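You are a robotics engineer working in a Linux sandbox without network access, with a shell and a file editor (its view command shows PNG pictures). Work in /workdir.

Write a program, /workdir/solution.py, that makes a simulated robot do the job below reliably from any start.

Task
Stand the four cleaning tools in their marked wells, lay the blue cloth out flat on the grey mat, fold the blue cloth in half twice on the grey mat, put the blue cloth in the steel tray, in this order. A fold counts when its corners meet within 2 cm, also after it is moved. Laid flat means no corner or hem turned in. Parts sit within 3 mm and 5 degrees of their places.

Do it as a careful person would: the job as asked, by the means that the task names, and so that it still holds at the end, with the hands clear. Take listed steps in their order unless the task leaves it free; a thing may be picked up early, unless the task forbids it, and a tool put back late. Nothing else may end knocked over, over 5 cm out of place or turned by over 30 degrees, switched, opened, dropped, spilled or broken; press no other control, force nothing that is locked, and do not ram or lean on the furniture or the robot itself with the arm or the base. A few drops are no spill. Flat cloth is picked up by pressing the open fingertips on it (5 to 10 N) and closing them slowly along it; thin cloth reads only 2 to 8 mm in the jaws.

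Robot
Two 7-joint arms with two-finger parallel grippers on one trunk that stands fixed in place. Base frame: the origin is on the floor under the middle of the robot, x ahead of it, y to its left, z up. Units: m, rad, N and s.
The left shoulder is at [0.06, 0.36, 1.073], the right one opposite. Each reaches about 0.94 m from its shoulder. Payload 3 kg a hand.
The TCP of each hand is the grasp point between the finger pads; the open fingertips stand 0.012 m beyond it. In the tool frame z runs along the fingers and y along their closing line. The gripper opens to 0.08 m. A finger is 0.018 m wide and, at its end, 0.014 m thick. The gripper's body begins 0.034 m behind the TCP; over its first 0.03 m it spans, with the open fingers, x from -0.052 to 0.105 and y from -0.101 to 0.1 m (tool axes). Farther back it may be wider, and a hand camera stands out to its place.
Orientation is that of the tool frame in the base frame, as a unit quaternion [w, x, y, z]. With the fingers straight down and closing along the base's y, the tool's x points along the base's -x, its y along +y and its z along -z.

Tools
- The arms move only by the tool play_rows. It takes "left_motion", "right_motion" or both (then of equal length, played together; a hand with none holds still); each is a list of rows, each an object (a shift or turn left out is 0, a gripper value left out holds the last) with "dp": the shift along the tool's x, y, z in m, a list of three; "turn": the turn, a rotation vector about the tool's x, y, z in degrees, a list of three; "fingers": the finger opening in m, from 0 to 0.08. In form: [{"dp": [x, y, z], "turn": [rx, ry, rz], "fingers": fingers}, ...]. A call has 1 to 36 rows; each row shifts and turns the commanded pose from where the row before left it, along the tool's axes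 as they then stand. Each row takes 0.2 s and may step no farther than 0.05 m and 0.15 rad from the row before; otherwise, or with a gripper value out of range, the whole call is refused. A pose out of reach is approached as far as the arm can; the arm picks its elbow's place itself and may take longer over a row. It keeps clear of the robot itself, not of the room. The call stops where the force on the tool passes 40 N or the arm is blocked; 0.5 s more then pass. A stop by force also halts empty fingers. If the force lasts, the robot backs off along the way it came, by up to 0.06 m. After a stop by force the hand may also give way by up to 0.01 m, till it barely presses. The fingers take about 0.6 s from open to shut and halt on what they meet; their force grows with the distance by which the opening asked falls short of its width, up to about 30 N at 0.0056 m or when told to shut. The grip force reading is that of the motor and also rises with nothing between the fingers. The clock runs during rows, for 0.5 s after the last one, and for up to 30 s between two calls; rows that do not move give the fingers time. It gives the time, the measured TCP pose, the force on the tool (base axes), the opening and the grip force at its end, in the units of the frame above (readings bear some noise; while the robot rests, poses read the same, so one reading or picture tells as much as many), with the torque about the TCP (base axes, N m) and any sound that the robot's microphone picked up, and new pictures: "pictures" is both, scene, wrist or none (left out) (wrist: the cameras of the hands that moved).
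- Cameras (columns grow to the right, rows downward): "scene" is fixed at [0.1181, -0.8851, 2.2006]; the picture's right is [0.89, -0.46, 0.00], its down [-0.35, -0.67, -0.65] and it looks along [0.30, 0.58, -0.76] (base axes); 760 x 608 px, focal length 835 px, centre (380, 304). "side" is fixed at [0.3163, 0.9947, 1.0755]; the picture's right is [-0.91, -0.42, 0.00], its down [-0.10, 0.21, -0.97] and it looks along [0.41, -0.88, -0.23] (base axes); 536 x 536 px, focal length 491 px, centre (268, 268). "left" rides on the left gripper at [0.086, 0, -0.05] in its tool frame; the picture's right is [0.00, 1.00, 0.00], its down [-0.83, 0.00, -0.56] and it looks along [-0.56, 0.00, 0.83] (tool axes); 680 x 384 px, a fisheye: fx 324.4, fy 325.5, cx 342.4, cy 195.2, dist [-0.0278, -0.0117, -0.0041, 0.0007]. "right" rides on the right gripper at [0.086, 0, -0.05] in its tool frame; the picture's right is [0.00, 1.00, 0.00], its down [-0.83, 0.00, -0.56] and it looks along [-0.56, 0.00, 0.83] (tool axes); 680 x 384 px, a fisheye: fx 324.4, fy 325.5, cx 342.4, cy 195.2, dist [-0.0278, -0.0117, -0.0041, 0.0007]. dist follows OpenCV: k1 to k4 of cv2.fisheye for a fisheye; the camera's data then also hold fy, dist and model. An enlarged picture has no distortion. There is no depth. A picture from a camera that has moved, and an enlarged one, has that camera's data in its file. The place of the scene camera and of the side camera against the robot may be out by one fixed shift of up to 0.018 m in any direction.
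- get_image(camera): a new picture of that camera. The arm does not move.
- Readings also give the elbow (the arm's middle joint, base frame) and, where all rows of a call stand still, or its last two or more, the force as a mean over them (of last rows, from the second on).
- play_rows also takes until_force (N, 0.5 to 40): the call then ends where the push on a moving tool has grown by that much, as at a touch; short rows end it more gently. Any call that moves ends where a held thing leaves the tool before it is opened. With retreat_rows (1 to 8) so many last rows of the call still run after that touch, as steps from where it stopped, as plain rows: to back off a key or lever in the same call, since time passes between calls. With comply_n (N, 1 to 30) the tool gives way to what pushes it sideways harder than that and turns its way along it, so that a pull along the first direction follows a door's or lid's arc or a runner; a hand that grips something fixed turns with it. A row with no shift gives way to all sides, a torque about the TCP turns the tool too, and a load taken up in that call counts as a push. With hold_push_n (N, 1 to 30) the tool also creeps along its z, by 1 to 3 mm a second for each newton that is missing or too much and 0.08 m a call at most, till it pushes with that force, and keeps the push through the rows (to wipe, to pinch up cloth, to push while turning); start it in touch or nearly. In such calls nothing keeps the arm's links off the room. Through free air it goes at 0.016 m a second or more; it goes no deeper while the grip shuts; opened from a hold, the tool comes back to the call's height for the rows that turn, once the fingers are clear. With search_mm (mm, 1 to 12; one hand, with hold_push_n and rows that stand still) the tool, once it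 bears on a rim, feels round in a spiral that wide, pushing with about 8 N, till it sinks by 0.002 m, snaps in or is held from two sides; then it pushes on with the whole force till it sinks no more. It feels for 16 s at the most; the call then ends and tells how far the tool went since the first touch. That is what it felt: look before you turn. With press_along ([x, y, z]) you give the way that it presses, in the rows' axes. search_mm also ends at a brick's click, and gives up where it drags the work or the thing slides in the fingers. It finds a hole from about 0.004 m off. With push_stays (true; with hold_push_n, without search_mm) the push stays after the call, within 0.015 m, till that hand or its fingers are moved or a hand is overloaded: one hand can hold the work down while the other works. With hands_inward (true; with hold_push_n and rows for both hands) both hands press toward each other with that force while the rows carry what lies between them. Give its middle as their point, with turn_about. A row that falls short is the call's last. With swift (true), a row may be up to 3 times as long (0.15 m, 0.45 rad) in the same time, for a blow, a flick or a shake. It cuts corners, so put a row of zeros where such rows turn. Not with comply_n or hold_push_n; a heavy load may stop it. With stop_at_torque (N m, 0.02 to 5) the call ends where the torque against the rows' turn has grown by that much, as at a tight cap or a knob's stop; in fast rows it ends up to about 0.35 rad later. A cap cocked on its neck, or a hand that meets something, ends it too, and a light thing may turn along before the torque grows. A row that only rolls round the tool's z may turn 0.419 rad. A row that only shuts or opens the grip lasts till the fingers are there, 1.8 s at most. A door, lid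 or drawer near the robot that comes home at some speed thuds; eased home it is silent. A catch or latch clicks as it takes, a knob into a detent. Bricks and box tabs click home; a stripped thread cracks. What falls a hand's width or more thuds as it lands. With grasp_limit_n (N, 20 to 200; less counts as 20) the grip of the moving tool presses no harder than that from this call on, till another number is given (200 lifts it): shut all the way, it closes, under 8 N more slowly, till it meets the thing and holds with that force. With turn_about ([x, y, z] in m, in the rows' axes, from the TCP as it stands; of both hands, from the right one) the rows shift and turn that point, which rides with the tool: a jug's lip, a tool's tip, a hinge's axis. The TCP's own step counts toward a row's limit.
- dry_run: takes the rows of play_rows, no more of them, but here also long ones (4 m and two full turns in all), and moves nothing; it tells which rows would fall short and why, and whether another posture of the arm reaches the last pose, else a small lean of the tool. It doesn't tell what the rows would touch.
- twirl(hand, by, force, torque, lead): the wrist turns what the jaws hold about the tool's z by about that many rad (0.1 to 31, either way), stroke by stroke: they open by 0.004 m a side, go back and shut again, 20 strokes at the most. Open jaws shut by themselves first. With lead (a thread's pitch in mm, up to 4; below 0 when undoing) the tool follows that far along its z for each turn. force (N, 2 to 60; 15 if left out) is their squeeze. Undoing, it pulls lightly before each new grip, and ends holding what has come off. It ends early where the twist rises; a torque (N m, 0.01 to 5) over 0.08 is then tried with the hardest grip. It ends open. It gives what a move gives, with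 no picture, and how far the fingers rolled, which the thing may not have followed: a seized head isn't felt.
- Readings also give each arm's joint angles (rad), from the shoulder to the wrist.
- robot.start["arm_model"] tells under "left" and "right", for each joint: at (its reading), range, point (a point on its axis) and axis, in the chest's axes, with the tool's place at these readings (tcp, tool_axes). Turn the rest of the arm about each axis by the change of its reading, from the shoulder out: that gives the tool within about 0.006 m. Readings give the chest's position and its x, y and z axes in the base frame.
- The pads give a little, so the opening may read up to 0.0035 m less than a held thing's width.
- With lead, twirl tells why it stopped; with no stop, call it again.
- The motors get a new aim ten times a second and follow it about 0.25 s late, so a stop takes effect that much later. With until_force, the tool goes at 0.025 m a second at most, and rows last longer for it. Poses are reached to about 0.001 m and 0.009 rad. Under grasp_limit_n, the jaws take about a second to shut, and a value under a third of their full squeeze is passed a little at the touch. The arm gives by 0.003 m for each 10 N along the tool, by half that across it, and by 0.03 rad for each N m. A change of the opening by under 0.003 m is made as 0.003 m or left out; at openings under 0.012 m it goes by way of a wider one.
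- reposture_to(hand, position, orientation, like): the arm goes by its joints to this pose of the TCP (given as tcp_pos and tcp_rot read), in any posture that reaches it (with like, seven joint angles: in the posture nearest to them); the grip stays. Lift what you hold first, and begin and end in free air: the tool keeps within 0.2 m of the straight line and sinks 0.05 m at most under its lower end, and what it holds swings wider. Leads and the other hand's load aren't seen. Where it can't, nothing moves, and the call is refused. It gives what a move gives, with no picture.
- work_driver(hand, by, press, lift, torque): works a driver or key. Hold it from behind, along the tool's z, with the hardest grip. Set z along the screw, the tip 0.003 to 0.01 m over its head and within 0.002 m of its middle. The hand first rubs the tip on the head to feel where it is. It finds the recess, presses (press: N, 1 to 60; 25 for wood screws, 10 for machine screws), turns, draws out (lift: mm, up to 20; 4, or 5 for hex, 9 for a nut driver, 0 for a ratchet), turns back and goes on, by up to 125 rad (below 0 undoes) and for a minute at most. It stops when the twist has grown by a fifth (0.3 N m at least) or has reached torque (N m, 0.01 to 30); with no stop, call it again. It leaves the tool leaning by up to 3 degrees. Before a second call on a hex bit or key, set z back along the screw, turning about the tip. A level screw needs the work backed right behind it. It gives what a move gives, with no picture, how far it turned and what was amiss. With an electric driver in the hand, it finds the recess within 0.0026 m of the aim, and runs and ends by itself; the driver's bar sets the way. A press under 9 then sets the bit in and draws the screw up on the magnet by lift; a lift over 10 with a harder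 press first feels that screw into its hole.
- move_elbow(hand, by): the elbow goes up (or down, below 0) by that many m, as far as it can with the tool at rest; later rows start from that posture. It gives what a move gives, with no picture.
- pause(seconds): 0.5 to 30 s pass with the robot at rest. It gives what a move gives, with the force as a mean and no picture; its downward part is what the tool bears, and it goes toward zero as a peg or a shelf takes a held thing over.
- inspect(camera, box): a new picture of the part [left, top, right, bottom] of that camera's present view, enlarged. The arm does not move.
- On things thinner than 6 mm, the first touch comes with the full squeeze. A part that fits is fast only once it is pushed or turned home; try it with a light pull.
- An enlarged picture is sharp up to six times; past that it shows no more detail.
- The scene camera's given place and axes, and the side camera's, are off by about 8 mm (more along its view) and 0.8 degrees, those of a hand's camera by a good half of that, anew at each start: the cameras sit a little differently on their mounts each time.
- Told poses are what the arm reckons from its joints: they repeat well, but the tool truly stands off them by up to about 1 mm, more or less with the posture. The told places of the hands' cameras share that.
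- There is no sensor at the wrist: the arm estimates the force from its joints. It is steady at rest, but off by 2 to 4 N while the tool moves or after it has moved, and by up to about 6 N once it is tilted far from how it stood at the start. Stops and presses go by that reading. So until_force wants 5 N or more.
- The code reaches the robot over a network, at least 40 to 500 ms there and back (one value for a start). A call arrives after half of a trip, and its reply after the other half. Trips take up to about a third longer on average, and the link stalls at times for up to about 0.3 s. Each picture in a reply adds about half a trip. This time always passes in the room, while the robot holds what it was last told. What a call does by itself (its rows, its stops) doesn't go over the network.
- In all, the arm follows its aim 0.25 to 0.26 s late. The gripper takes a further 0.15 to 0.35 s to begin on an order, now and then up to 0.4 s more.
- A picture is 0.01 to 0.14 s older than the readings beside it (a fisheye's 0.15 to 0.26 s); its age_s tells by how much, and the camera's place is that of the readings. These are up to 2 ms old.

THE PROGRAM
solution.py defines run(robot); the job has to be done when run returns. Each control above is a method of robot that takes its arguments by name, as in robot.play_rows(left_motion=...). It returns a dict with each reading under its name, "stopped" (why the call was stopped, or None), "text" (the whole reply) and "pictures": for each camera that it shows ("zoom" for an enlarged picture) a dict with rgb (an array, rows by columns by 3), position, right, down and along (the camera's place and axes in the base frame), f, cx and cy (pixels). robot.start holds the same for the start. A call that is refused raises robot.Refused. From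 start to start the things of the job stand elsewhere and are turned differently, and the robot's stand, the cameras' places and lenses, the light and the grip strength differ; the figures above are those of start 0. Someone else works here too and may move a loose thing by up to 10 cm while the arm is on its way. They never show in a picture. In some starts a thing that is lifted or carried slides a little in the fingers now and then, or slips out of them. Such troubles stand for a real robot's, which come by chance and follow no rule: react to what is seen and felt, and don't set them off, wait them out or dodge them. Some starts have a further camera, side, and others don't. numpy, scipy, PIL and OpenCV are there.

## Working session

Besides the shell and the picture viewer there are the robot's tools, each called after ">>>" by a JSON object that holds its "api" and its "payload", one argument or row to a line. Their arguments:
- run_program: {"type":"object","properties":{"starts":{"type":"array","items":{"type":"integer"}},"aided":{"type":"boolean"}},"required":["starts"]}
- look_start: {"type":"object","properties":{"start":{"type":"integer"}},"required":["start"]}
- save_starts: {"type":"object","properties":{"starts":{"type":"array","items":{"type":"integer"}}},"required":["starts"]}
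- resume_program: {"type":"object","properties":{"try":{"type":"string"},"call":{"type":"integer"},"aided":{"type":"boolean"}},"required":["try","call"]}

Start 0 reads:
time_s: 0.0
left_tcp_pos: [0.5193, 0.3698, 1.0893]
left_tcp_rot: [0.0, 0.0, 1.0, 0.0]
left_force: [0.0, 0.0, 0.0]
left_torque: [0.0, 0.0, 0.0]
left_opening: 0.08
left_grasp_force: 0.1
left_joint angles: [0.002, -0.279, -0.023, 2.327, -0.007, 1.093, -0.016]
left_elbow: [0.0519, 0.362, 1.399]
right_tcp_pos: [0.4064, -0.0592, 1.0787]
right_tcp_rot: [0.0, 0.0, 1.0, 0.0]
right_force: [0.0, 0.0, 0.0]
right_torque: [0.0, 0.0, 0.0]
right_opening: 0.08
right_grasp_force: 0.0
right_joint angles: [0.55, -0.276, 0.155, 2.347, 0.049, 1.066, 0.677]
right_elbow: [0.0471, -0.3529, 1.3991]
chest position: [0.0, -0.0002, 1.0731]
chest axes: [[1.0, 0.0, 0.0], [0.0, 1.0, 0.0], [0.0, 0.0, 1.0]]
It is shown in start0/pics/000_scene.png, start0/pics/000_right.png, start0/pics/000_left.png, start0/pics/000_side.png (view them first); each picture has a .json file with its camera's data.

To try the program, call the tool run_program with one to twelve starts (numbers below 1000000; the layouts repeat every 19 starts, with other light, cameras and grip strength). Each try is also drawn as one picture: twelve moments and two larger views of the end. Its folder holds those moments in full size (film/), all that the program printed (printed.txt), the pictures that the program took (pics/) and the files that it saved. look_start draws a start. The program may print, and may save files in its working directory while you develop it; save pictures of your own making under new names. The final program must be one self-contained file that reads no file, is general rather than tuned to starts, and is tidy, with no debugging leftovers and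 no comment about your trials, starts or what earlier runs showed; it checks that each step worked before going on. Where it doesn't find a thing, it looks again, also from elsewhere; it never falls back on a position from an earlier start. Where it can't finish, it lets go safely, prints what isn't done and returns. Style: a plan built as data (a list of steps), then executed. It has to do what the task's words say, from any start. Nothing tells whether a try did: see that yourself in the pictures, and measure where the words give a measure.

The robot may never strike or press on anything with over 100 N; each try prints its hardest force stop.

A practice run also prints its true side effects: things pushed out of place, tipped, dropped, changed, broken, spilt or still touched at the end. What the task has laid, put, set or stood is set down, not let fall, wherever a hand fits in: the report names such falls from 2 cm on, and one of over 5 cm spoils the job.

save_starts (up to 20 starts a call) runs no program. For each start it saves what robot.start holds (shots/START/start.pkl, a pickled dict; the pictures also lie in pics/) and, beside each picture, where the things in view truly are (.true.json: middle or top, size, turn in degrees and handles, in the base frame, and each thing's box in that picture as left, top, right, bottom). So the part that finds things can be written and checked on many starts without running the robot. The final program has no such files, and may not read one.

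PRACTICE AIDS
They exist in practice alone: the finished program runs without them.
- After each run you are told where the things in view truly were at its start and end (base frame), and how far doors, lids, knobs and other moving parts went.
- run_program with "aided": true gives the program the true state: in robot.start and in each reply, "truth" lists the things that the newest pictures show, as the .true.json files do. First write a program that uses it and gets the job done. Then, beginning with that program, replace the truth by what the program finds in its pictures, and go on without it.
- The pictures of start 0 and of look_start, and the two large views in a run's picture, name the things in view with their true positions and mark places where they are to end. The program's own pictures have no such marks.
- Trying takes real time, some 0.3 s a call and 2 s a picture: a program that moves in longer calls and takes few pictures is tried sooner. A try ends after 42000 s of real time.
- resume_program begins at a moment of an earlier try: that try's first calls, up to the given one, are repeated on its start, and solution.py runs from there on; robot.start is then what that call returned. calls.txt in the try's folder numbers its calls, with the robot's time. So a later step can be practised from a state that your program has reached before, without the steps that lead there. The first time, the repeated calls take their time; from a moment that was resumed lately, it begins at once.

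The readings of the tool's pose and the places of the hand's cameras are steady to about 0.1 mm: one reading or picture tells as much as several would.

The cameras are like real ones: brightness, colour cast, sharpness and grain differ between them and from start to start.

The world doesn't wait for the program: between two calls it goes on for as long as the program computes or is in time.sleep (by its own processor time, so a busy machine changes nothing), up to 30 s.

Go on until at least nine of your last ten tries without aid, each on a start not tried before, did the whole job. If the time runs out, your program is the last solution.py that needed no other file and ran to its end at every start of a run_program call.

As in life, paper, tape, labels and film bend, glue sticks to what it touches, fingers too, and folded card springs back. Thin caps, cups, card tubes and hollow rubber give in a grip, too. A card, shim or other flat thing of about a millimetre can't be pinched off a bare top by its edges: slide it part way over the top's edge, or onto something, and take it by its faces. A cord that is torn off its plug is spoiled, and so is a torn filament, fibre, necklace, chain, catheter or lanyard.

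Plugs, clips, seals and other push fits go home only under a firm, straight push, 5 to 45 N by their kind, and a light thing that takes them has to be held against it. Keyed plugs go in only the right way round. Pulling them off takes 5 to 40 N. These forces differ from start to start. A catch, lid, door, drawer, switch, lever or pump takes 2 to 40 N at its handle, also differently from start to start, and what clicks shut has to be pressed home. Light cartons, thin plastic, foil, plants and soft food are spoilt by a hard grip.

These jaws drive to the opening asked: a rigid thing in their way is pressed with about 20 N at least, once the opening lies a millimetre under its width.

```bash
cd /workdir; ls -laR . | head -50; cat start0/pics/*.json; nproc; free -g; python3 -V; pip list 2>/dev/null
```

```text
.:
total 16
drwxr-xr-x  4 agent agent 4096 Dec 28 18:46 .
drwxr-xr-x 22 root  root  4096 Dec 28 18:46 ..
drwxr-xr-x  2 agent agent 4096 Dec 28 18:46 pics
drwxr-xr-x  3 agent agent 4096 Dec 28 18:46 start0

./pics:
total 8
drwxr-xr-x 2 agent agent 4096 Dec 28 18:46 .
drwxr-xr-x 4 agent agent 4096 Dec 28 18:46 ..

./start0:
total 12
drwxr-xr-x 3 agent agent 4096 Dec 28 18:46 .
drwxr-xr-x 4 agent agent 4096 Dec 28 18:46 ..
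drwxr-xr-x 2 agent agent 4096 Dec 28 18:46 pics

./start0/pics:
total 1652
drwxr-xr-x 2 agent agent   4096 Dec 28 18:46 .
drwxr-xr-x 3 agent agent   4096 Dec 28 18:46 ..
-rw-r--r-- 1 agent agent    272 Jan  1  1970 000_left.json
-rw-r--r-- 1 agent agent 314711 Jan  1  1970 000_left.png
-rw-r--r-- 1 agent agent    274 Jan  1  1970 000_right.json
-rw-r--r-- 1 agent agent 347225 Jan  1  1970 000_right.png
-rw-r--r-- 1 agent agent    196 Jan  1  1970 000_scene.json
-rw-r--r-- 1 agent agent 611043 Jan  1  1970 000_scene.png
-rw-r--r-- 1 agent agent    198 Jan  1  1970 000_side.json
-rw-r--r-- 1 agent agent 385985 Jan  1  1970 000_side.png
{"position": [0.4325, 0.3699, 1.1396], "right": [0.0007, 1.0, 0.0008], "down": [0.8262, -0.001, 0.5632], "along": [0.5632, 0.0003, -0.8263], "f": 324.4, "cx": 342.4, "cy": 195.2, "fy": 325.5, "dist": [-0.0278, -0.0117, -0.0041, 0.0007], "model": "fisheye", "age_s": 0.214}{"position": [0.3201, -0.0591, 1.1291], "right": [0.0011, 1.0, 0.0017], "down": [0.8265, -0.0018, 0.5629], "along": [0.5629, 0.0009, -0.8265], "f": 324.4, "cx": 342.4, "cy": 195.2, "fy": 325.5, "dist": [-0.0278, -0.0117, -0.0041, 0.0007], "model": "fisheye", "age_s": 0.212}{"position": [0.1181, -0.8851, 2.2006], "right": [0.8869, -0.4619, 0.0], "down": [-0.3512, -0.6744, -0.6495], "along": [0.3, 0.5761, -0.7603], "f": 835.2, "cx": 380.0, "cy": 304.0, "age_s": 0.072}{"position": [0.3163, 0.9947, 1.0755], "right": [-0.9092, -0.4164, 0.0], "down": [-0.0969, 0.2115, -0.9726], "along": [0.405, -0.8842, -0.2326], "f": 491.4, "cx": 268.0, "cy": 268.0, "age_s": 0.078}2
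               total        used        free      shared  buff/cache   available
Mem:               3           0           3           0           0           3
Swap:              0           0           0
Python 3.13.15
```

View /workdir/start0/pics/000_scene.png

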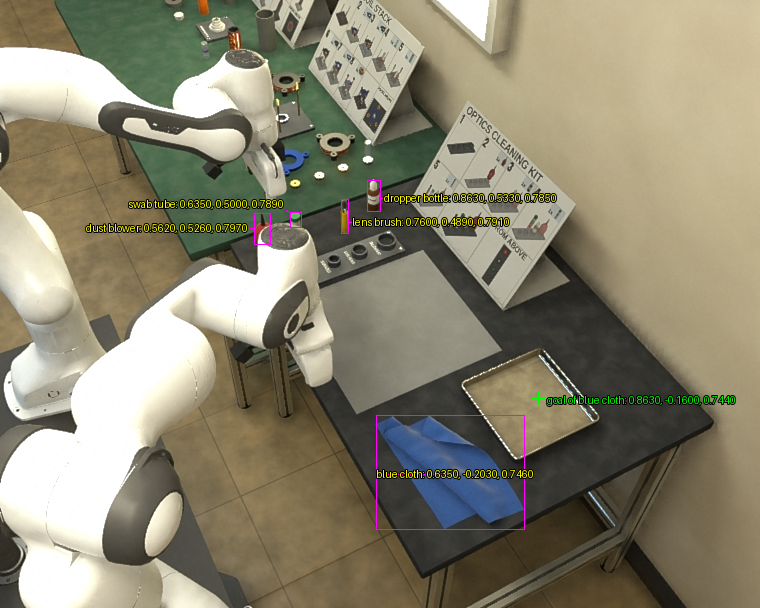

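View /workdir/start0/pics/000_right.png

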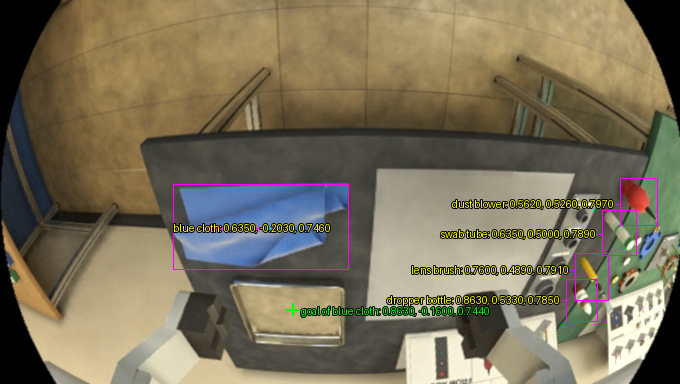

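View /workdir/start0/pics/000_left.png

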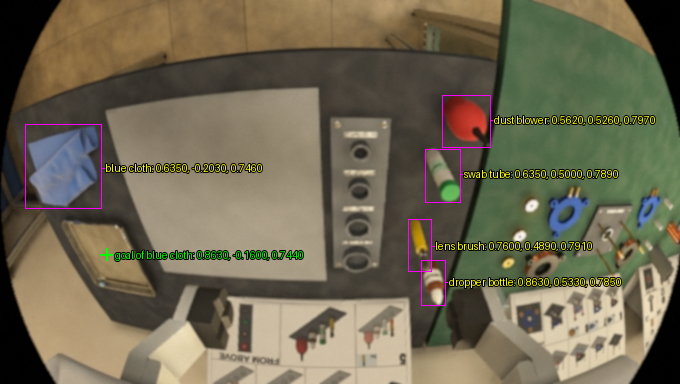

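View /workdir/start0/pics/000_side.png

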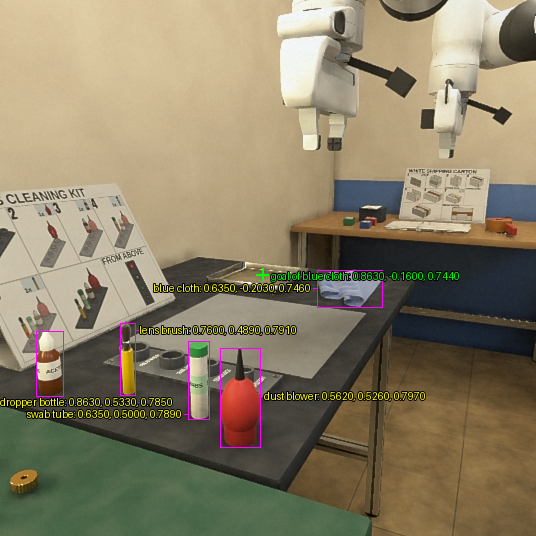

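>>> {"api": "save_starts", "payload": {
  "starts": [0,1,2,3,4,5,6,7,8,9,10,11,12,13,14,15,16,17,18]
}}

```text
shots/0: start.pkl, pics/000_scene.true.json, pics/000_right.true.json, pics/000_left.true.json, pics/000_side.true.json
shots/1: start.pkl, pics/000_scene.true.json, pics/000_right.true.json, pics/000_left.true.json, pics/000_side.true.json
shots/2: start.pkl, pics/000_scene.true.json, pics/000_right.true.json, pics/000_left.true.json, pics/000_side.true.json
shots/3: start.pkl, pics/000_scene.true.json, pics/000_right.true.json, pics/000_left.true.json, pics/000_side.true.json
shots/4: start.pkl, pics/000_scene.true.json, pics/000_right.true.json, pics/000_left.true.json, pics/000_side.true.json
shots/5: start.pkl, pics/000_scene.true.json, pics/000_right.true.json, pics/000_left.true.json, pics/000_side.true.json
shots/6: start.pkl, pics/000_scene.true.json, pics/000_right.true.json, pics/000_left.true.json, pics/000_side.true.json
shots/7: start.pkl, pics/000_scene.true.json, pics/000_right.true.json, pics/000_left.true.json, pics/000_side.true.json
shots/8: start.pkl, pics/000_scene.true.json, pics/000_right.true.json, pics/000_left.true.json, pics/000_side.true.json
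shots/9: start.pkl, pics/000_scene.true.json, pics/000_right.true.json, pics/000_left.true.json, pics/000_side.true.json
shots/10: start.pkl, pics/000_scene.true.json, pics/000_right.true.json, pics/000_left.true.json, pics/000_side.true.json
shots/11: start.pkl, pics/000_scene.true.json, pics/000_right.true.json, pics/000_left.true.json, pics/000_side.true.json
shots/12: start.pkl, pics/000_scene.true.json, pics/000_right.true.json, pics/000_left.true.json, pics/000_side.true.json
shots/13: start.pkl, pics/000_scene.true.json, pics/000_right.true.json, pics/000_left.true.json, pics/000_side.true.json
shots/14: start.pkl, pics/000_scene.true.json, pics/000_right.true.json, pics/000_left.true.json, pics/000_side.true.json
shots/15: start.pkl, pics/000_scene.true.json, pics/000_right.true.json, pics/000_left.true.json, pics/000_side.true.json
shots/16: start.pkl, pics/000_scene.true.json, pics/000_right.true.json, pics/000_left.true.json, pics/000_side.true.json
shots/17: start.pkl, pics/000_scene.true.json, pics/000_right.true.json, pics/000_left.true.json, pics/000_side.true.json
shots/18: start.pkl, pics/000_scene.true.json, pics/000_right.true.json, pics/000_left.true.json, pics/000_side.true.json
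```

```bash
cd /workdir; ls shots/* | head -30; python3 -c "
import numpy, scipy, cv2, PIL; print(numpy.__version__, scipy.__version__, cv2.__version__, PIL.__version__)"; python3 -c "import matplotlib" ; python3 -c "import mujoco"; which gcc g++ cc; df -h /workdir
```

```text
shots/0:
pics
start.pkl

shots/1:
pics
start.pkl

shots/10:
pics
start.pkl

shots/11:
pics
start.pkl

shots/12:
pics
start.pkl

shots/13:
pics
start.pkl

shots/14:
pics
start.pkl

shots/15:
pics
2.3.5 1.16.1 4.12.0 12.3.0
Filesystem      Size  Used Avail Use% Mounted on
/dev/vda        252G  1.5G   80G   2% /Traceback (most recent call last):
  File "<string>", line 1, in <module>
    import matplotlib
ModuleNotFoundError: No module named 'matplotlib'
which: no gcc in (/usr/local/sbin:/usr/local/bin:/usr/sbin:/usr/bin:/sbin:/bin)
which: no g++ in (/usr/local/sbin:/usr/local/bin:/usr/sbin:/usr/bin:/sbin:/bin)
which: no cc in (/usr/local/sbin:/usr/local/bin:/usr/sbin:/usr/bin:/sbin:/bin)
```

```bash
cd /workdir; ls shots/0/pics; cat shots/0/pics/000_scene.true.json; echo; cat shots/0/pics/000_left.true.json; echo; python3 -c "
import pickle
d=pickle.load(open('shots/0/start.pkl','rb'))
for k,v in d.items():
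    if k=='pictures':
        for c,p in v.items(): print(c,{a:(b if a!='rgb' else b.shape) for a,b in p.items()})
    else: print(k,repr(v))
"
```

```text
000_left.json
000_left.png
000_left.true.json
000_right.json
000_right.png
000_right.true.json
000_scene.json
000_scene.png
000_scene.true.json
000_side.json
000_side.png
000_side.true.json
{"time_s": 0.0, "things": [{"name": "dust blower", "centre": [0.562, 0.526, 0.797], "size": [0.047, 0.047, 0.115], "yaw": 94.0, "tilt": 0, "foot_top_z": [0.74, 0.855], "box": [254, 213, 270, 244]}, {"name": "dropper bottle", "centre": [0.863, 0.533, 0.785], "size": [0.03, 0.03, 0.09], "yaw": 16.0, "tilt": 0, "foot_top_z": [0.74, 0.83], "box": [367, 180, 380, 211]}, {"name": "swab tube", "centre": [0.635, 0.5, 0.789], "size": [0.024, 0.024, 0.098], "yaw": -106.0, "tilt": 0, "foot_top_z": [0.74, 0.838], "box": [290, 212, 301, 227]}, {"name": "lens brush", "centre": [0.76, 0.489, 0.791], "size": [0.016, 0.016, 0.103], "yaw": -67.0, "tilt": 0, "foot_top_z": [0.74, 0.843], "box": [341, 199, 348, 233]}, {"name": "blue cloth", "centre": [0.635, -0.203, 0.746], "corners": [[0.561, -0.05, 0.741], [0.568, -0.313, 0.741], [0.723, -0.351, 0.741], [0.667, -0.087, 0.748]], "top_z": 0.763, "own_corners": [[0.568, -0.313, 0.741], [0.723, -0.351, 0.741], [0.626, -0.121, 0.749], [0.561, -0.05, 0.741]], "lies_open": 0.51, "box": [376, 415, 524, 529]}, {"name": "grey mat", "top": [0.718, 0.165, 0.742], "size": [0.35, 0.36], "yaw": -90.0}, {"name": "steel tray", "top": [0.863, -0.16, 0.744], "size": [0.204, 0.204], "yaw": -90.0}]}
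{"time_s": 0.0, "things": [{"name": "dust blower", "centre": [0.562, 0.526, 0.797], "size": [0.047, 0.047, 0.115], "yaw": 94.0, "tilt": 0, "foot_top_z": [0.74, 0.855], "box": [442, 95, 490, 147]}, {"name": "dropper bottle", "centre": [0.863, 0.533, 0.785], "size": [0.03, 0.03, 0.09], "yaw": 16.0, "tilt": 0, "foot_top_z": [0.74, 0.83], "box": [421, 260, 445, 305]}, {"name": "swab tube", "centre": [0.635, 0.5, 0.789], "size": [0.024, 0.024, 0.098], "yaw": -106.0, "tilt": 0, "foot_top_z": [0.74, 0.838], "box": [425, 149, 460, 202]}, {"name": "lens brush", "centre": [0.76, 0.489, 0.791], "size": [0.016, 0.016, 0.103], "yaw": -67.0, "tilt": 0, "foot_top_z": [0.74, 0.843], "box": [408, 219, 431, 271]}, {"name": "blue cloth", "centre": [0.635, -0.203, 0.746], "corners": [[0.561, -0.05, 0.741], [0.568, -0.313, 0.741], [0.723, -0.351, 0.741], [0.667, -0.087, 0.748]], "top_z": 0.763, "own_corners": [[0.568, -0.313, 0.741], [0.723, -0.351, 0.741], [0.626, -0.121, 0.749], [0.561, -0.05, 0.741]], "lies_open": 0.51, "box": [25, 124, 101, 208]}, {"name": "grey mat", "top": [0.718, 0.165, 0.742], "size": [0.35, 0.36], "yaw": -90.0}, {"name": "steel tray", "top": [0.863, -0.16, 0.744], "size": [0.204, 0.204], "yaw": -90.0}]}
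stopped None
text 'time_s: 0.0\nleft_tcp_pos: [0.5193, 0.3698, 1.0893]\nleft_tcp_rot: [0.0, 0.0, 1.0, 0.0]\nleft_force: [0.0, 0.0, 0.0]\nleft_torque: [0.0, 0.0, 0.0]\nleft_opening: 0.08\nleft_grasp_force: 0.1\nleft_joint angles: [0.002, -0.279, -0.023, 2.327, -0.007, 1.093, -0.016]\nleft_elbow: [0.0519, 0.362, 1.399]\nright_tcp_pos: [0.4064, -0.0592, 1.0787]\nright_tcp_rot: [0.0, 0.0, 1.0, 0.0]\nright_force: [0.0, 0.0, 0.0]\nright_torque: [0.0, 0.0, 0.0]\nright_opening: 0.08\nright_grasp_force: 0.0\nright_joint angles: [0.55, -0.276, 0.155, 2.347, 0.049, 1.066, 0.677]\nright_elbow: [0.0471, -0.3529, 1.3991]\nchest position: [0.0, -0.0002, 1.0731]\nchest axes: [[1.0, 0.0, 0.0], [0.0, 1.0, 0.0], [0.0, 0.0, 1.0]]'
time_s 0.0
left_tcp_pos [0.5193, 0.3698, 1.0893]
left_tcp_rot [0.0, 0.0, 1.0, 0.0]
left_force [0.0, 0.0, 0.0]
left_torque [0.0, 0.0, 0.0]
left_opening 0.08
left_grasp_force 0.1
left_joint angles [0.002, -0.279, -0.023, 2.327, -0.007, 1.093, -0.016]
left_elbow [0.0519, 0.362, 1.399]
right_tcp_pos [0.4064, -0.0592, 1.0787]
right_tcp_rot [0.0, 0.0, 1.0, 0.0]
right_force [0.0, 0.0, 0.0]
right_torque [0.0, 0.0, 0.0]
right_opening 0.08
right_grasp_force 0.0
right_joint angles [0.55, -0.276, 0.155, 2.347, 0.049, 1.066, 0.677]
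right_elbow [0.0471, -0.3529, 1.3991]
chest position [0.0, -0.0002, 1.0731]
chest axes [[1.0, 0.0, 0.0], [0.0, 1.0, 0.0], [0.0, 0.0, 1.0]]
scene {'position': array([ 0.1181, -0.8851,  2.2006]), 'right': array([ 0.8869, -0.4619,  0.    ]), 'down': array([-0.3512, -0.6744, -0.6495]), 'along': array([ 0.3   ,  0.5761, -0.7603]), 'f': 835.2, 'cx': 380.0, 'cy': 304.0, 'age_s': 0.072, 'rgb': (608, 760, 3)}
right {'position': array([ 0.3201, -0.0591,  1.1291]), 'right': array([0.0011, 1.    , 0.0017]), 'down': array([ 0.8265, -0.0018,  0.5629]), 'along': array([ 0.5629,  0.0009, -0.8265]), 'f': 324.4, 'cx': 342.4, 'cy': 195.2, 'fy': 325.5, 'dist': array([-0.0278, -0.0117, -0.0041,  0.0007]), 'model': 'fisheye', 'age_s': 0.212, 'rgb': (384, 680, 3)}
left {'position': array([0.4325, 0.3699, 1.1396]), 'right': array([7.e-04, 1.e+00, 8.e-04]), 'down': array([ 0.8262, -0.001 ,  0.5632]), 'along': array([ 5.632e-01,  3.000e-04, -8.263e-01]), 'f': 324.4, 'cx': 342.4, 'cy': 195.2, 'fy': 325.5, 'dist': array([-0.0278, -0.0117, -0.0041,  0.0007]), 'model': 'fisheye', 'age_s': 0.214, 'rgb': (384, 680, 3)}
side {'position': array([0.3163, 0.9947, 1.0755]), 'right': array([-0.9092, -0.4164,  0.    ]), 'down': array([-0.0969,  0.2115, -0.9726]), 'along': array([ 0.405 , -0.8842, -0.2326]), 'f': 491.4, 'cx': 268.0, 'cy': 268.0, 'age_s': 0.078, 'rgb': (536, 536, 3)}
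arm_model {'left': {'at': [0.00227, -0.27838, -0.02217, 2.32687, -0.00663, 1.09293, -0.01606], 'range': [[-2.86234, 2.86234], [-1.72788, 1.72788], [-2.86234, 2.86234], [0.10472, 3.03687], [-2.86234, 2.86234], [-0.57596, 3.12414], [-3.64774, 2.07694]], 'point': [[0.06, 0.36, 0.0], [0.06, 0.36, 0.0], [-0.0268, 0.3602, 0.3038], [0.0525, 0.3619, 0.3265], [0.4313, 0.3685, 0.2232], [0.4313, 0.3685, 0.2232], [0.5193, 0.3699, 0.1162]], 'axis': [[0.0, 0.0, -1.0], [0.0023, 1.0, 0.0], [0.2748, -0.0006, -0.9615], [-0.0191, 0.9998, -0.0061], [-0.8879, -0.0142, 0.4598], [-0.0161, 0.9999, -0.0002], [-0.0001, 0.0002, 1.0]], 'slides': [False, False, False, False, False, False, False], 'tcp': [0.5194, 0.3698, 0.0162], 'tool_axes': [[-1.0, -0.0001, -0.0001], [-0.0001, 1.0, -0.0002], [0.0001, -0.0002, -1.0]]}, 'right': {'at': [0.55013, -0.27489, 0.15551, 2.34747, 0.04835, 1.06605, 0.67684], 'range': [[-2.86234, 2.86234], [-1.72788, 1.72788], [-2.86234, 2.86234], [0.10472, 3.03687], [-2.86234, 2.86234], [-0.57596, 3.12414], [-3.64774, 2.07694]], 'point': [[0.06, -0.36, 0.0], [0.06, -0.36, 0.0], [-0.0131, -0.4049, 0.3041], [0.047, -0.3529, 0.3263], [0.3377, -0.1144, 0.2128], [0.3377, -0.1144, 0.2128], [0.4063, -0.0592, 0.1058]], 'axis': [[0.0, 0.0, 1.0], [-0.5228, 0.8524, 0.0], [-0.2314, -0.1419, 0.9624], [-0.6436, 0.7642, -0.0421], [0.6825, 0.5482, -0.4833], [-0.6262, 0.7797, 0.0002], [0.0001, 0.0003, -1.0]], 'slides': [False, False, False, False, False, False, False], 'tcp': [0.4063, -0.0592, 0.0058], 'tool_axes': [[-1.0, 0.0003, -0.0001], [0.0003, 1.0, 0.0003], [0.0001, 0.0003, -1.0]]}}
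```

```bash
cd /workdir; mkdir -p dev; cat > dev/mont.py <<'E'
import pickle, numpy as np, cv2
ims=[];L=[];R=[]
for s in range(19):
    d=pickle.load(open(f'shots/{s}/start.pkl','rb'))
    p=d['pictures']
    print(s, list(p), p['scene']['rgb'].shape, np.round(p['scene']['position'],2), round(p['scene']['f']), d['left_tcp_pos'], d['right_tcp_pos'], d['chest position'], p['left']['rgb'].shape, p['left']['f'],p['left'].get('model'))
    im=cv2.resize(p['scene']['rgb'],(640,512)); im=im.copy(); cv2.putText(im,str(s),(5,30),0,1,(255,0,0),2); ims.append(im)
for k in range(0,19,6):
    g=ims[k:k+6]
    while len(g)<6: g.append(np.zeros_like(g[0]))
    cv2.imwrite(f'dev/m{k//6}.jpg',np.vstack([np.hstack(g[:3]),np.hstack(g[3:])])[:,:,::-1])
E
python3 dev/mont.py
```

```text
0 ['scene', 'right', 'left', 'side'] (608, 760, 3) [ 0.12 -0.89  2.2 ] 835 [0.5193, 0.3698, 1.0893] [0.4064, -0.0592, 1.0787] [0.0, -0.0002, 1.0731] (384, 680, 3) 324.4 fisheye
1 ['scene', 'right', 'left', 'side'] (608, 760, 3) [0.11 0.6  1.75] 680 [0.2573, 0.7308, 1.0117] [0.5673, -0.0144, 1.01] [0.0, -0.0, 1.073] (384, 680, 3) 324.4 fisheye
2 ['scene', 'right', 'left', 'side'] (608, 760, 3) [-0.04  1.26  2.17] 835 [0.3321, 0.6796, 1.0758] [0.4928, -0.1898, 1.0666] [0.0, 0.0001, 1.073] (384, 680, 3) 324.4 fisheye
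3 ['scene', 'right', 'left', 'side'] (608, 760, 3) [0.21 0.76 1.7 ] 739 [0.2827, 0.716, 0.9964] [0.5194, -0.0648, 0.995] [-0.0, 0.0001, 1.073] (384, 680, 3) 324.4 fisheye
4 ['scene', 'right', 'left', 'side'] (608, 760, 3) [0.2  0.99 1.63] 835 [0.6174, 0.3152, 1.047] [0.5189, -0.1741, 1.0613] [-0.0002, -0.0, 1.073] (384, 680, 3) 324.4 fisheye
5 ['scene', 'right', 'left', 'side'] (608, 760, 3) [-0.15  0.95  1.62] 835 [0.5262, 0.3526, 1.0872] [0.5226, -0.0386, 1.0805] [-0.0001, 0.0001, 1.073] (384, 680, 3) 324.4 fisheye
6 ['scene', 'right', 'left', 'side'] (608, 760, 3) [0.3  0.95 1.56] 821 [0.3082, 0.6989, 1.0368] [0.6777, -0.1631, 1.0258] [-0.0001, 0.0, 1.073] (384, 680, 3) 324.4 fisheye
7 ['scene', 'right', 'left', 'side'] (608, 760, 3) [ 0.95 -0.77  1.86] 736 [0.5031, 0.2654, 1.0407] [0.5224, -0.1127, 1.0129] [0.0001, 0.0001, 1.0731] (384, 680, 3) 324.4 fisheye
8 ['scene', 'right', 'left', 'side'] (608, 760, 3) [ 0.73 -0.67  1.56] 548 [0.5002, 0.3535, 1.0074] [0.5073, -0.1721, 1.02] [-0.0001, 0.0, 1.073] (384, 680, 3) 324.4 fisheye
9 ['scene', 'right', 'left', 'side'] (608, 760, 3) [-0.15  0.98  1.58] 835 [0.5072, 0.4426, 1.081] [0.483, -0.0461, 1.0066] [0.0001, 0.0001, 1.073] (384, 680, 3) 324.4 fisheye
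10 ['scene', 'right', 'left', 'side'] (608, 760, 3) [ 0.92 -0.5   1.65] 505 [0.5836, 0.3386, 1.084] [0.5667, -0.1115, 1.0897] [-0.0, -0.0, 1.0731] (384, 680, 3) 324.4 fisheye
11 ['scene', 'right', 'left', 'side'] (608, 760, 3) [-0.13  0.83  2.25] 835 [0.5966, 0.3441, 1.0358] [0.5971, -0.1871, 1.0125] [0.0001, -0.0001, 1.0731] (384, 680, 3) 324.4 fisheye
12 ['scene', 'right', 'left', 'side'] (608, 760, 3) [0.91 0.72 1.46] 560 [0.4429, 0.37, 1.006] [0.5568, -0.0927, 0.9831] [0.0, 0.0001, 1.0731] (384, 680, 3) 324.4 fisheye
13 ['scene', 'right', 'left', 'side'] (608, 760, 3) [0.36 0.97 1.52] 835 [0.3276, 0.6834, 1.0623] [0.6221, -0.1566, 1.0226] [0.0, -0.0, 1.073] (384, 680, 3) 324.4 fisheye
14 ['scene', 'right', 'left', 'side'] (608, 760, 3) [ 0.9  -0.49  1.55] 534 [0.5083, 0.4482, 1.0035] [0.519, -0.0161, 1.0403] [-0.0, 0.0, 1.0731] (384, 680, 3) 324.4 fisheye
15 ['scene', 'right', 'left', 'side'] (608, 760, 3) [-0.08 -0.75  2.21] 835 [0.5583, 0.373, 1.0254] [0.4826, -0.0493, 0.9897] [0.0001, 0.0001, 1.0728] (384, 680, 3) 324.4 fisheye
16 ['scene', 'right', 'left', 'side'] (608, 760, 3) [0.58 0.82 1.36] 671 [0.5227, 0.3036, 1.0922] [0.6431, -0.1282, 1.08] [-0.0001, 0.0002, 1.0732] (384, 680, 3) 324.4 fisheye
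17 ['scene', 'right', 'left', 'side'] (608, 760, 3) [ 0.98 -0.97  1.64] 835 [0.5339, 0.4301, 1.0062] [0.4822, -0.0509, 1.0051] [-0.0, 0.0001, 1.0731] (384, 680, 3) 324.4 fisheye
18 ['scene', 'right', 'left', 'side'] (608, 760, 3) [ 0.9  -0.44  1.63] 521 [0.517, 0.3097, 1.0837] [0.5262, -0.1161, 1.0443] [0.0001, -0.0001, 1.073] (384, 680, 3) 324.4 fisheye
```

View /workdir/dev/m0.jpg

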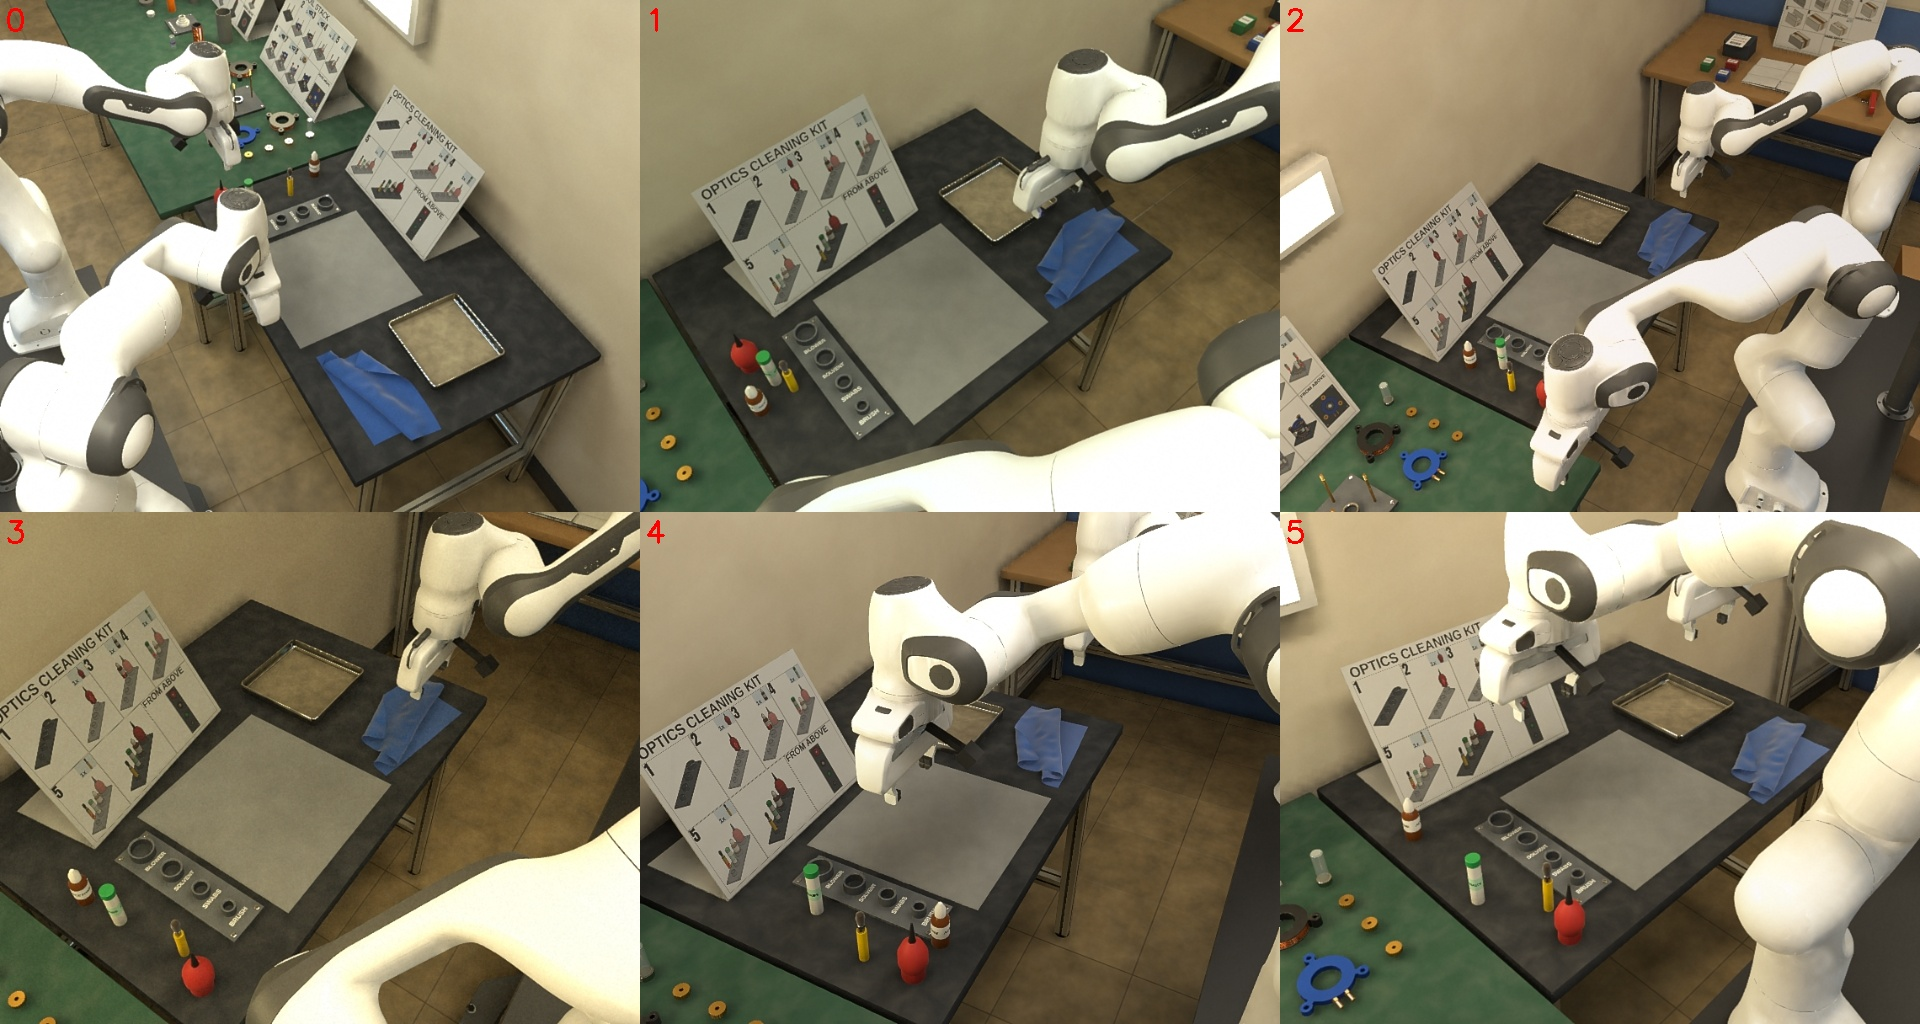

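View /workdir/dev/m1.jpg

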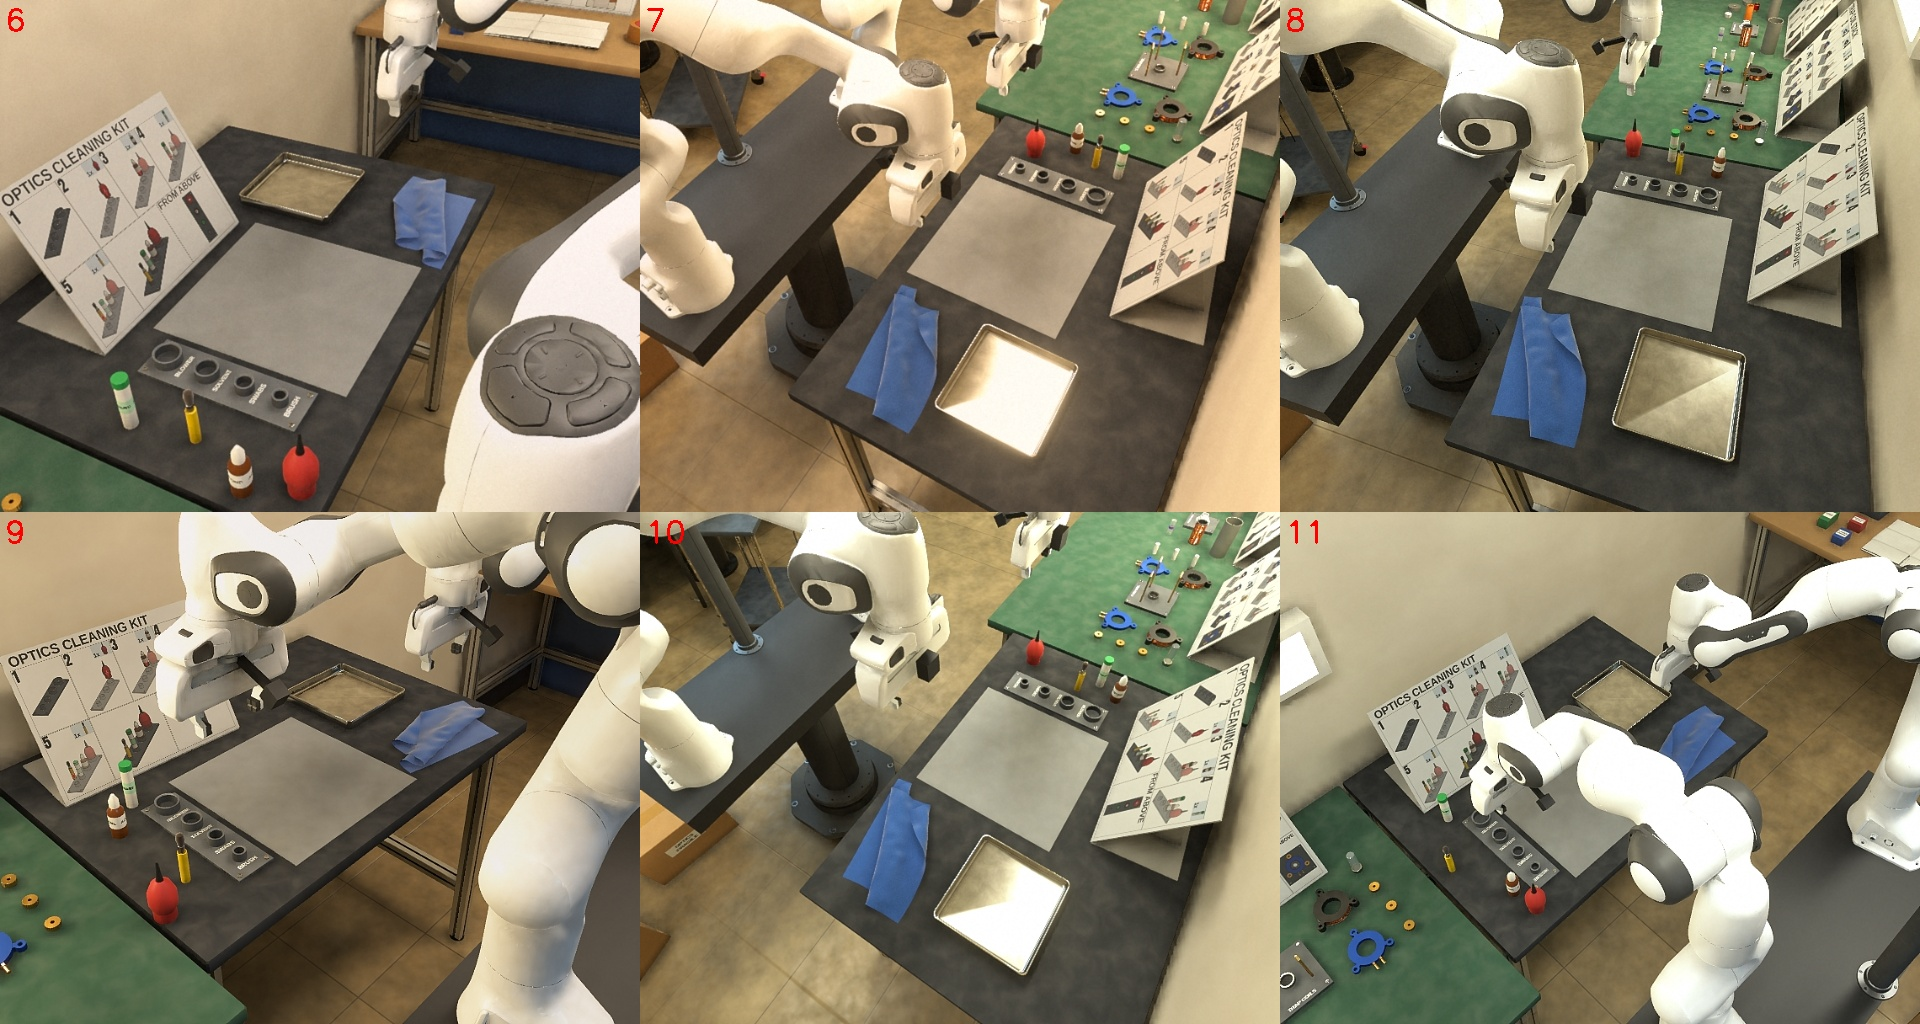

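View /workdir/dev/m2.jpg

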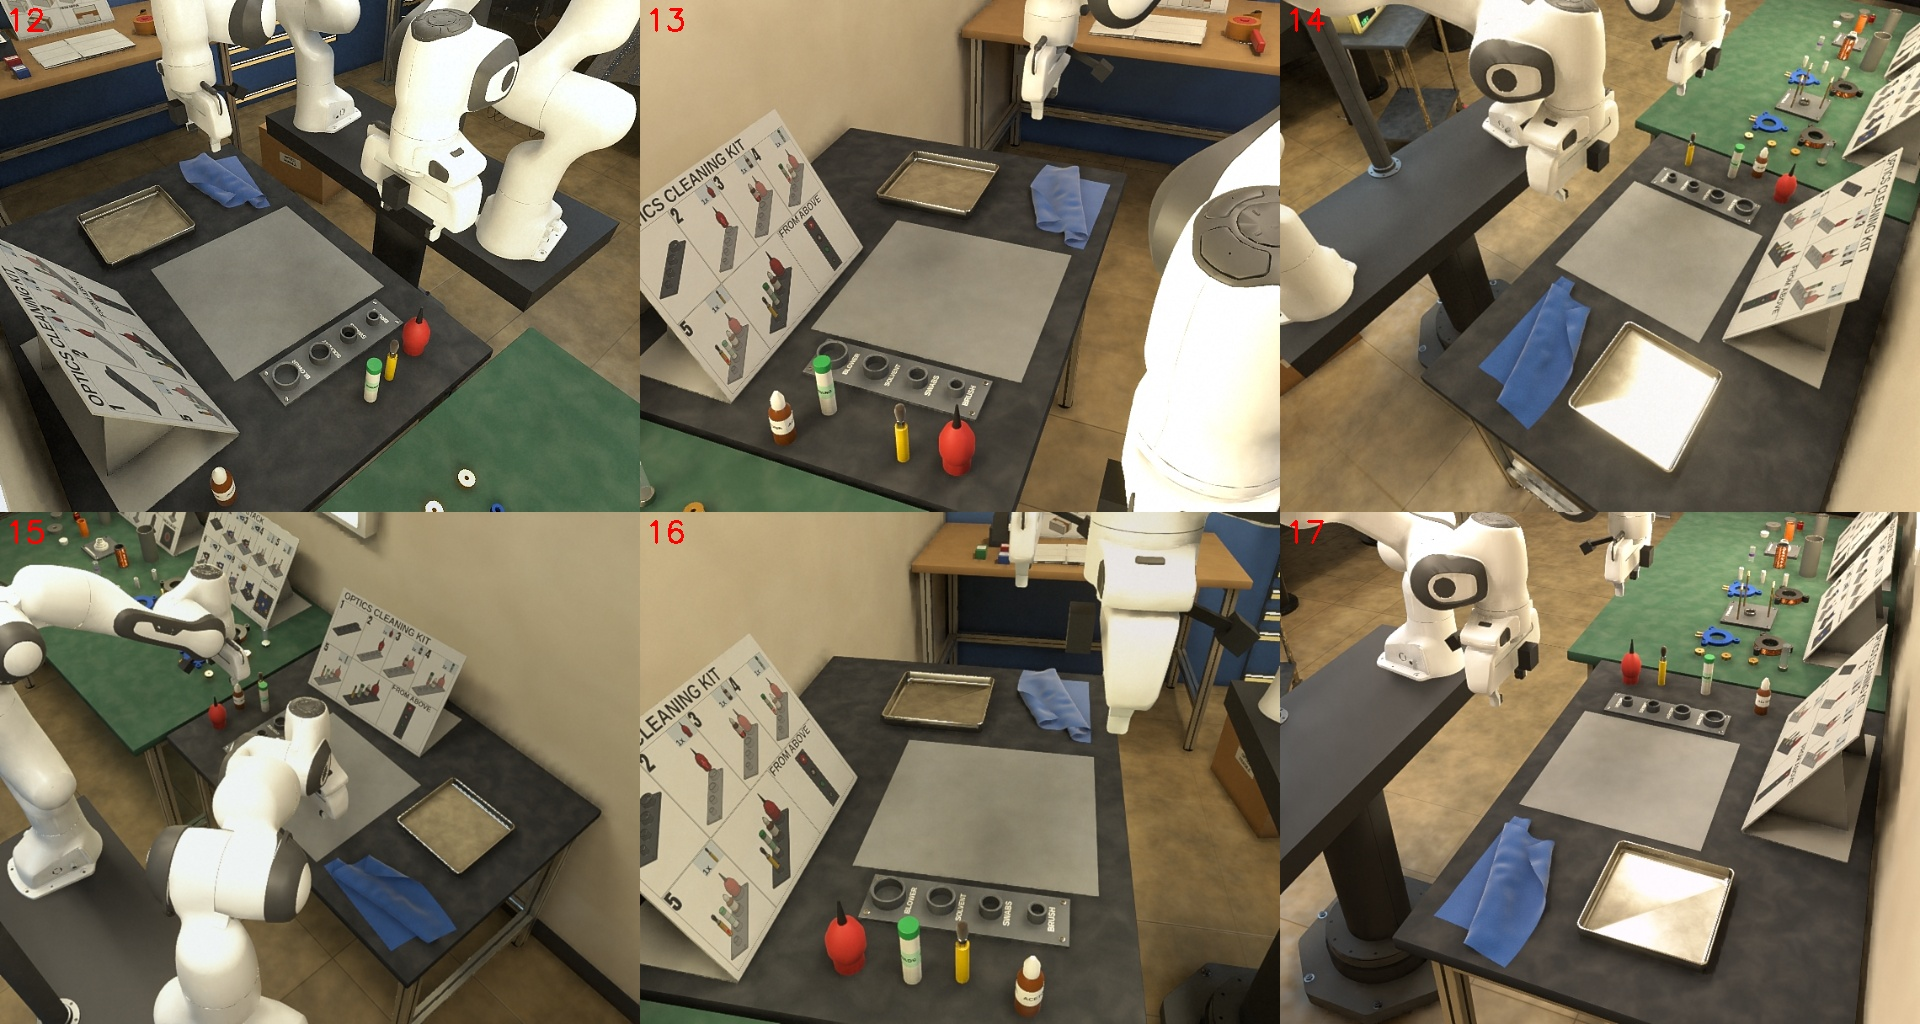

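```bash
cd /workdir; cat > dev/tr.py <<'E'
import json,glob,numpy as np
def truth(s):
    T={}
    for f in glob.glob(f'/workdir/shots/{s}/pics/*.true.json'):
        for t in json.load(open(f))['things']: T[t['name']]=t
    return T
if __name__=='__main__':
  for s in range(19):
    T=truth(s)
    print(s,' '.join(f"{n[:4]}{T[n]['centre'][:2]}" for n in ['dust blower','dropper bottle','swab tube','lens brush']), 'z',T['dust blower']['foot_top_z'][0], [round(T[n]['size'][0]*1000) for n in ['dust blower','dropper bottle','swab tube','lens brush']],[round(T[n]['size'][2]*1000) for n in ['dust blower','dropper bottle','swab tube','lens brush']])
    c=T['blue cloth'];print('   cloth',c['own_corners'],c['lies_open'],c['top_z'],'mat',T['grey mat']['top'],T['grey mat']['size'],T['grey mat']['yaw'],'tray',T['steel tray']['top'],T['steel tray']['size'],T['steel tray']['yaw'], [k for k in T if k not in ['dust blower','dropper bottle','swab tube','lens brush','blue cloth','grey mat','steel tray']])
E
python3 dev/tr.py
```

```text
0 dust[0.562, 0.526] drop[0.863, 0.533] swab[0.635, 0.5] lens[0.76, 0.489] z 0.74 [47, 30, 24, 16] [115, 90, 98, 103]
   cloth [[0.568, -0.313, 0.741], [0.723, -0.351, 0.741], [0.626, -0.121, 0.749], [0.561, -0.05, 0.741]] 0.51 0.763 mat [0.718, 0.165, 0.742] [0.35, 0.36] -90.0 tray [0.863, -0.16, 0.744] [0.204, 0.204] -90.0 []
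1 dust[0.792, 0.562] drop[0.695, 0.59] swab[0.73, 0.542] lens[0.694, 0.522] z 0.74 [47, 30, 24, 16] [115, 90, 98, 103]Traceback (most recent call last):
  File "/workdir/dev/tr.py", line 11, in <module>
    c=T['blue cloth'];print('   cloth',c['own_corners'],c['lies_open'],c['top_z'],'mat',T['grey mat']['top'],T['grey mat']['size'],T['grey mat']['yaw'],'tray',T['steel tray']['top'],T['steel tray']['size'],T['steel tray']['yaw'], [k for k in T if k not in ['dust blower','dropper bottle','swab tube','lens brush','blue cloth','grey mat','steel tray']])
                                                                                                                                                               ~~~~~~~~~~~~~~~^^^^^^^
KeyError: 'top'
```

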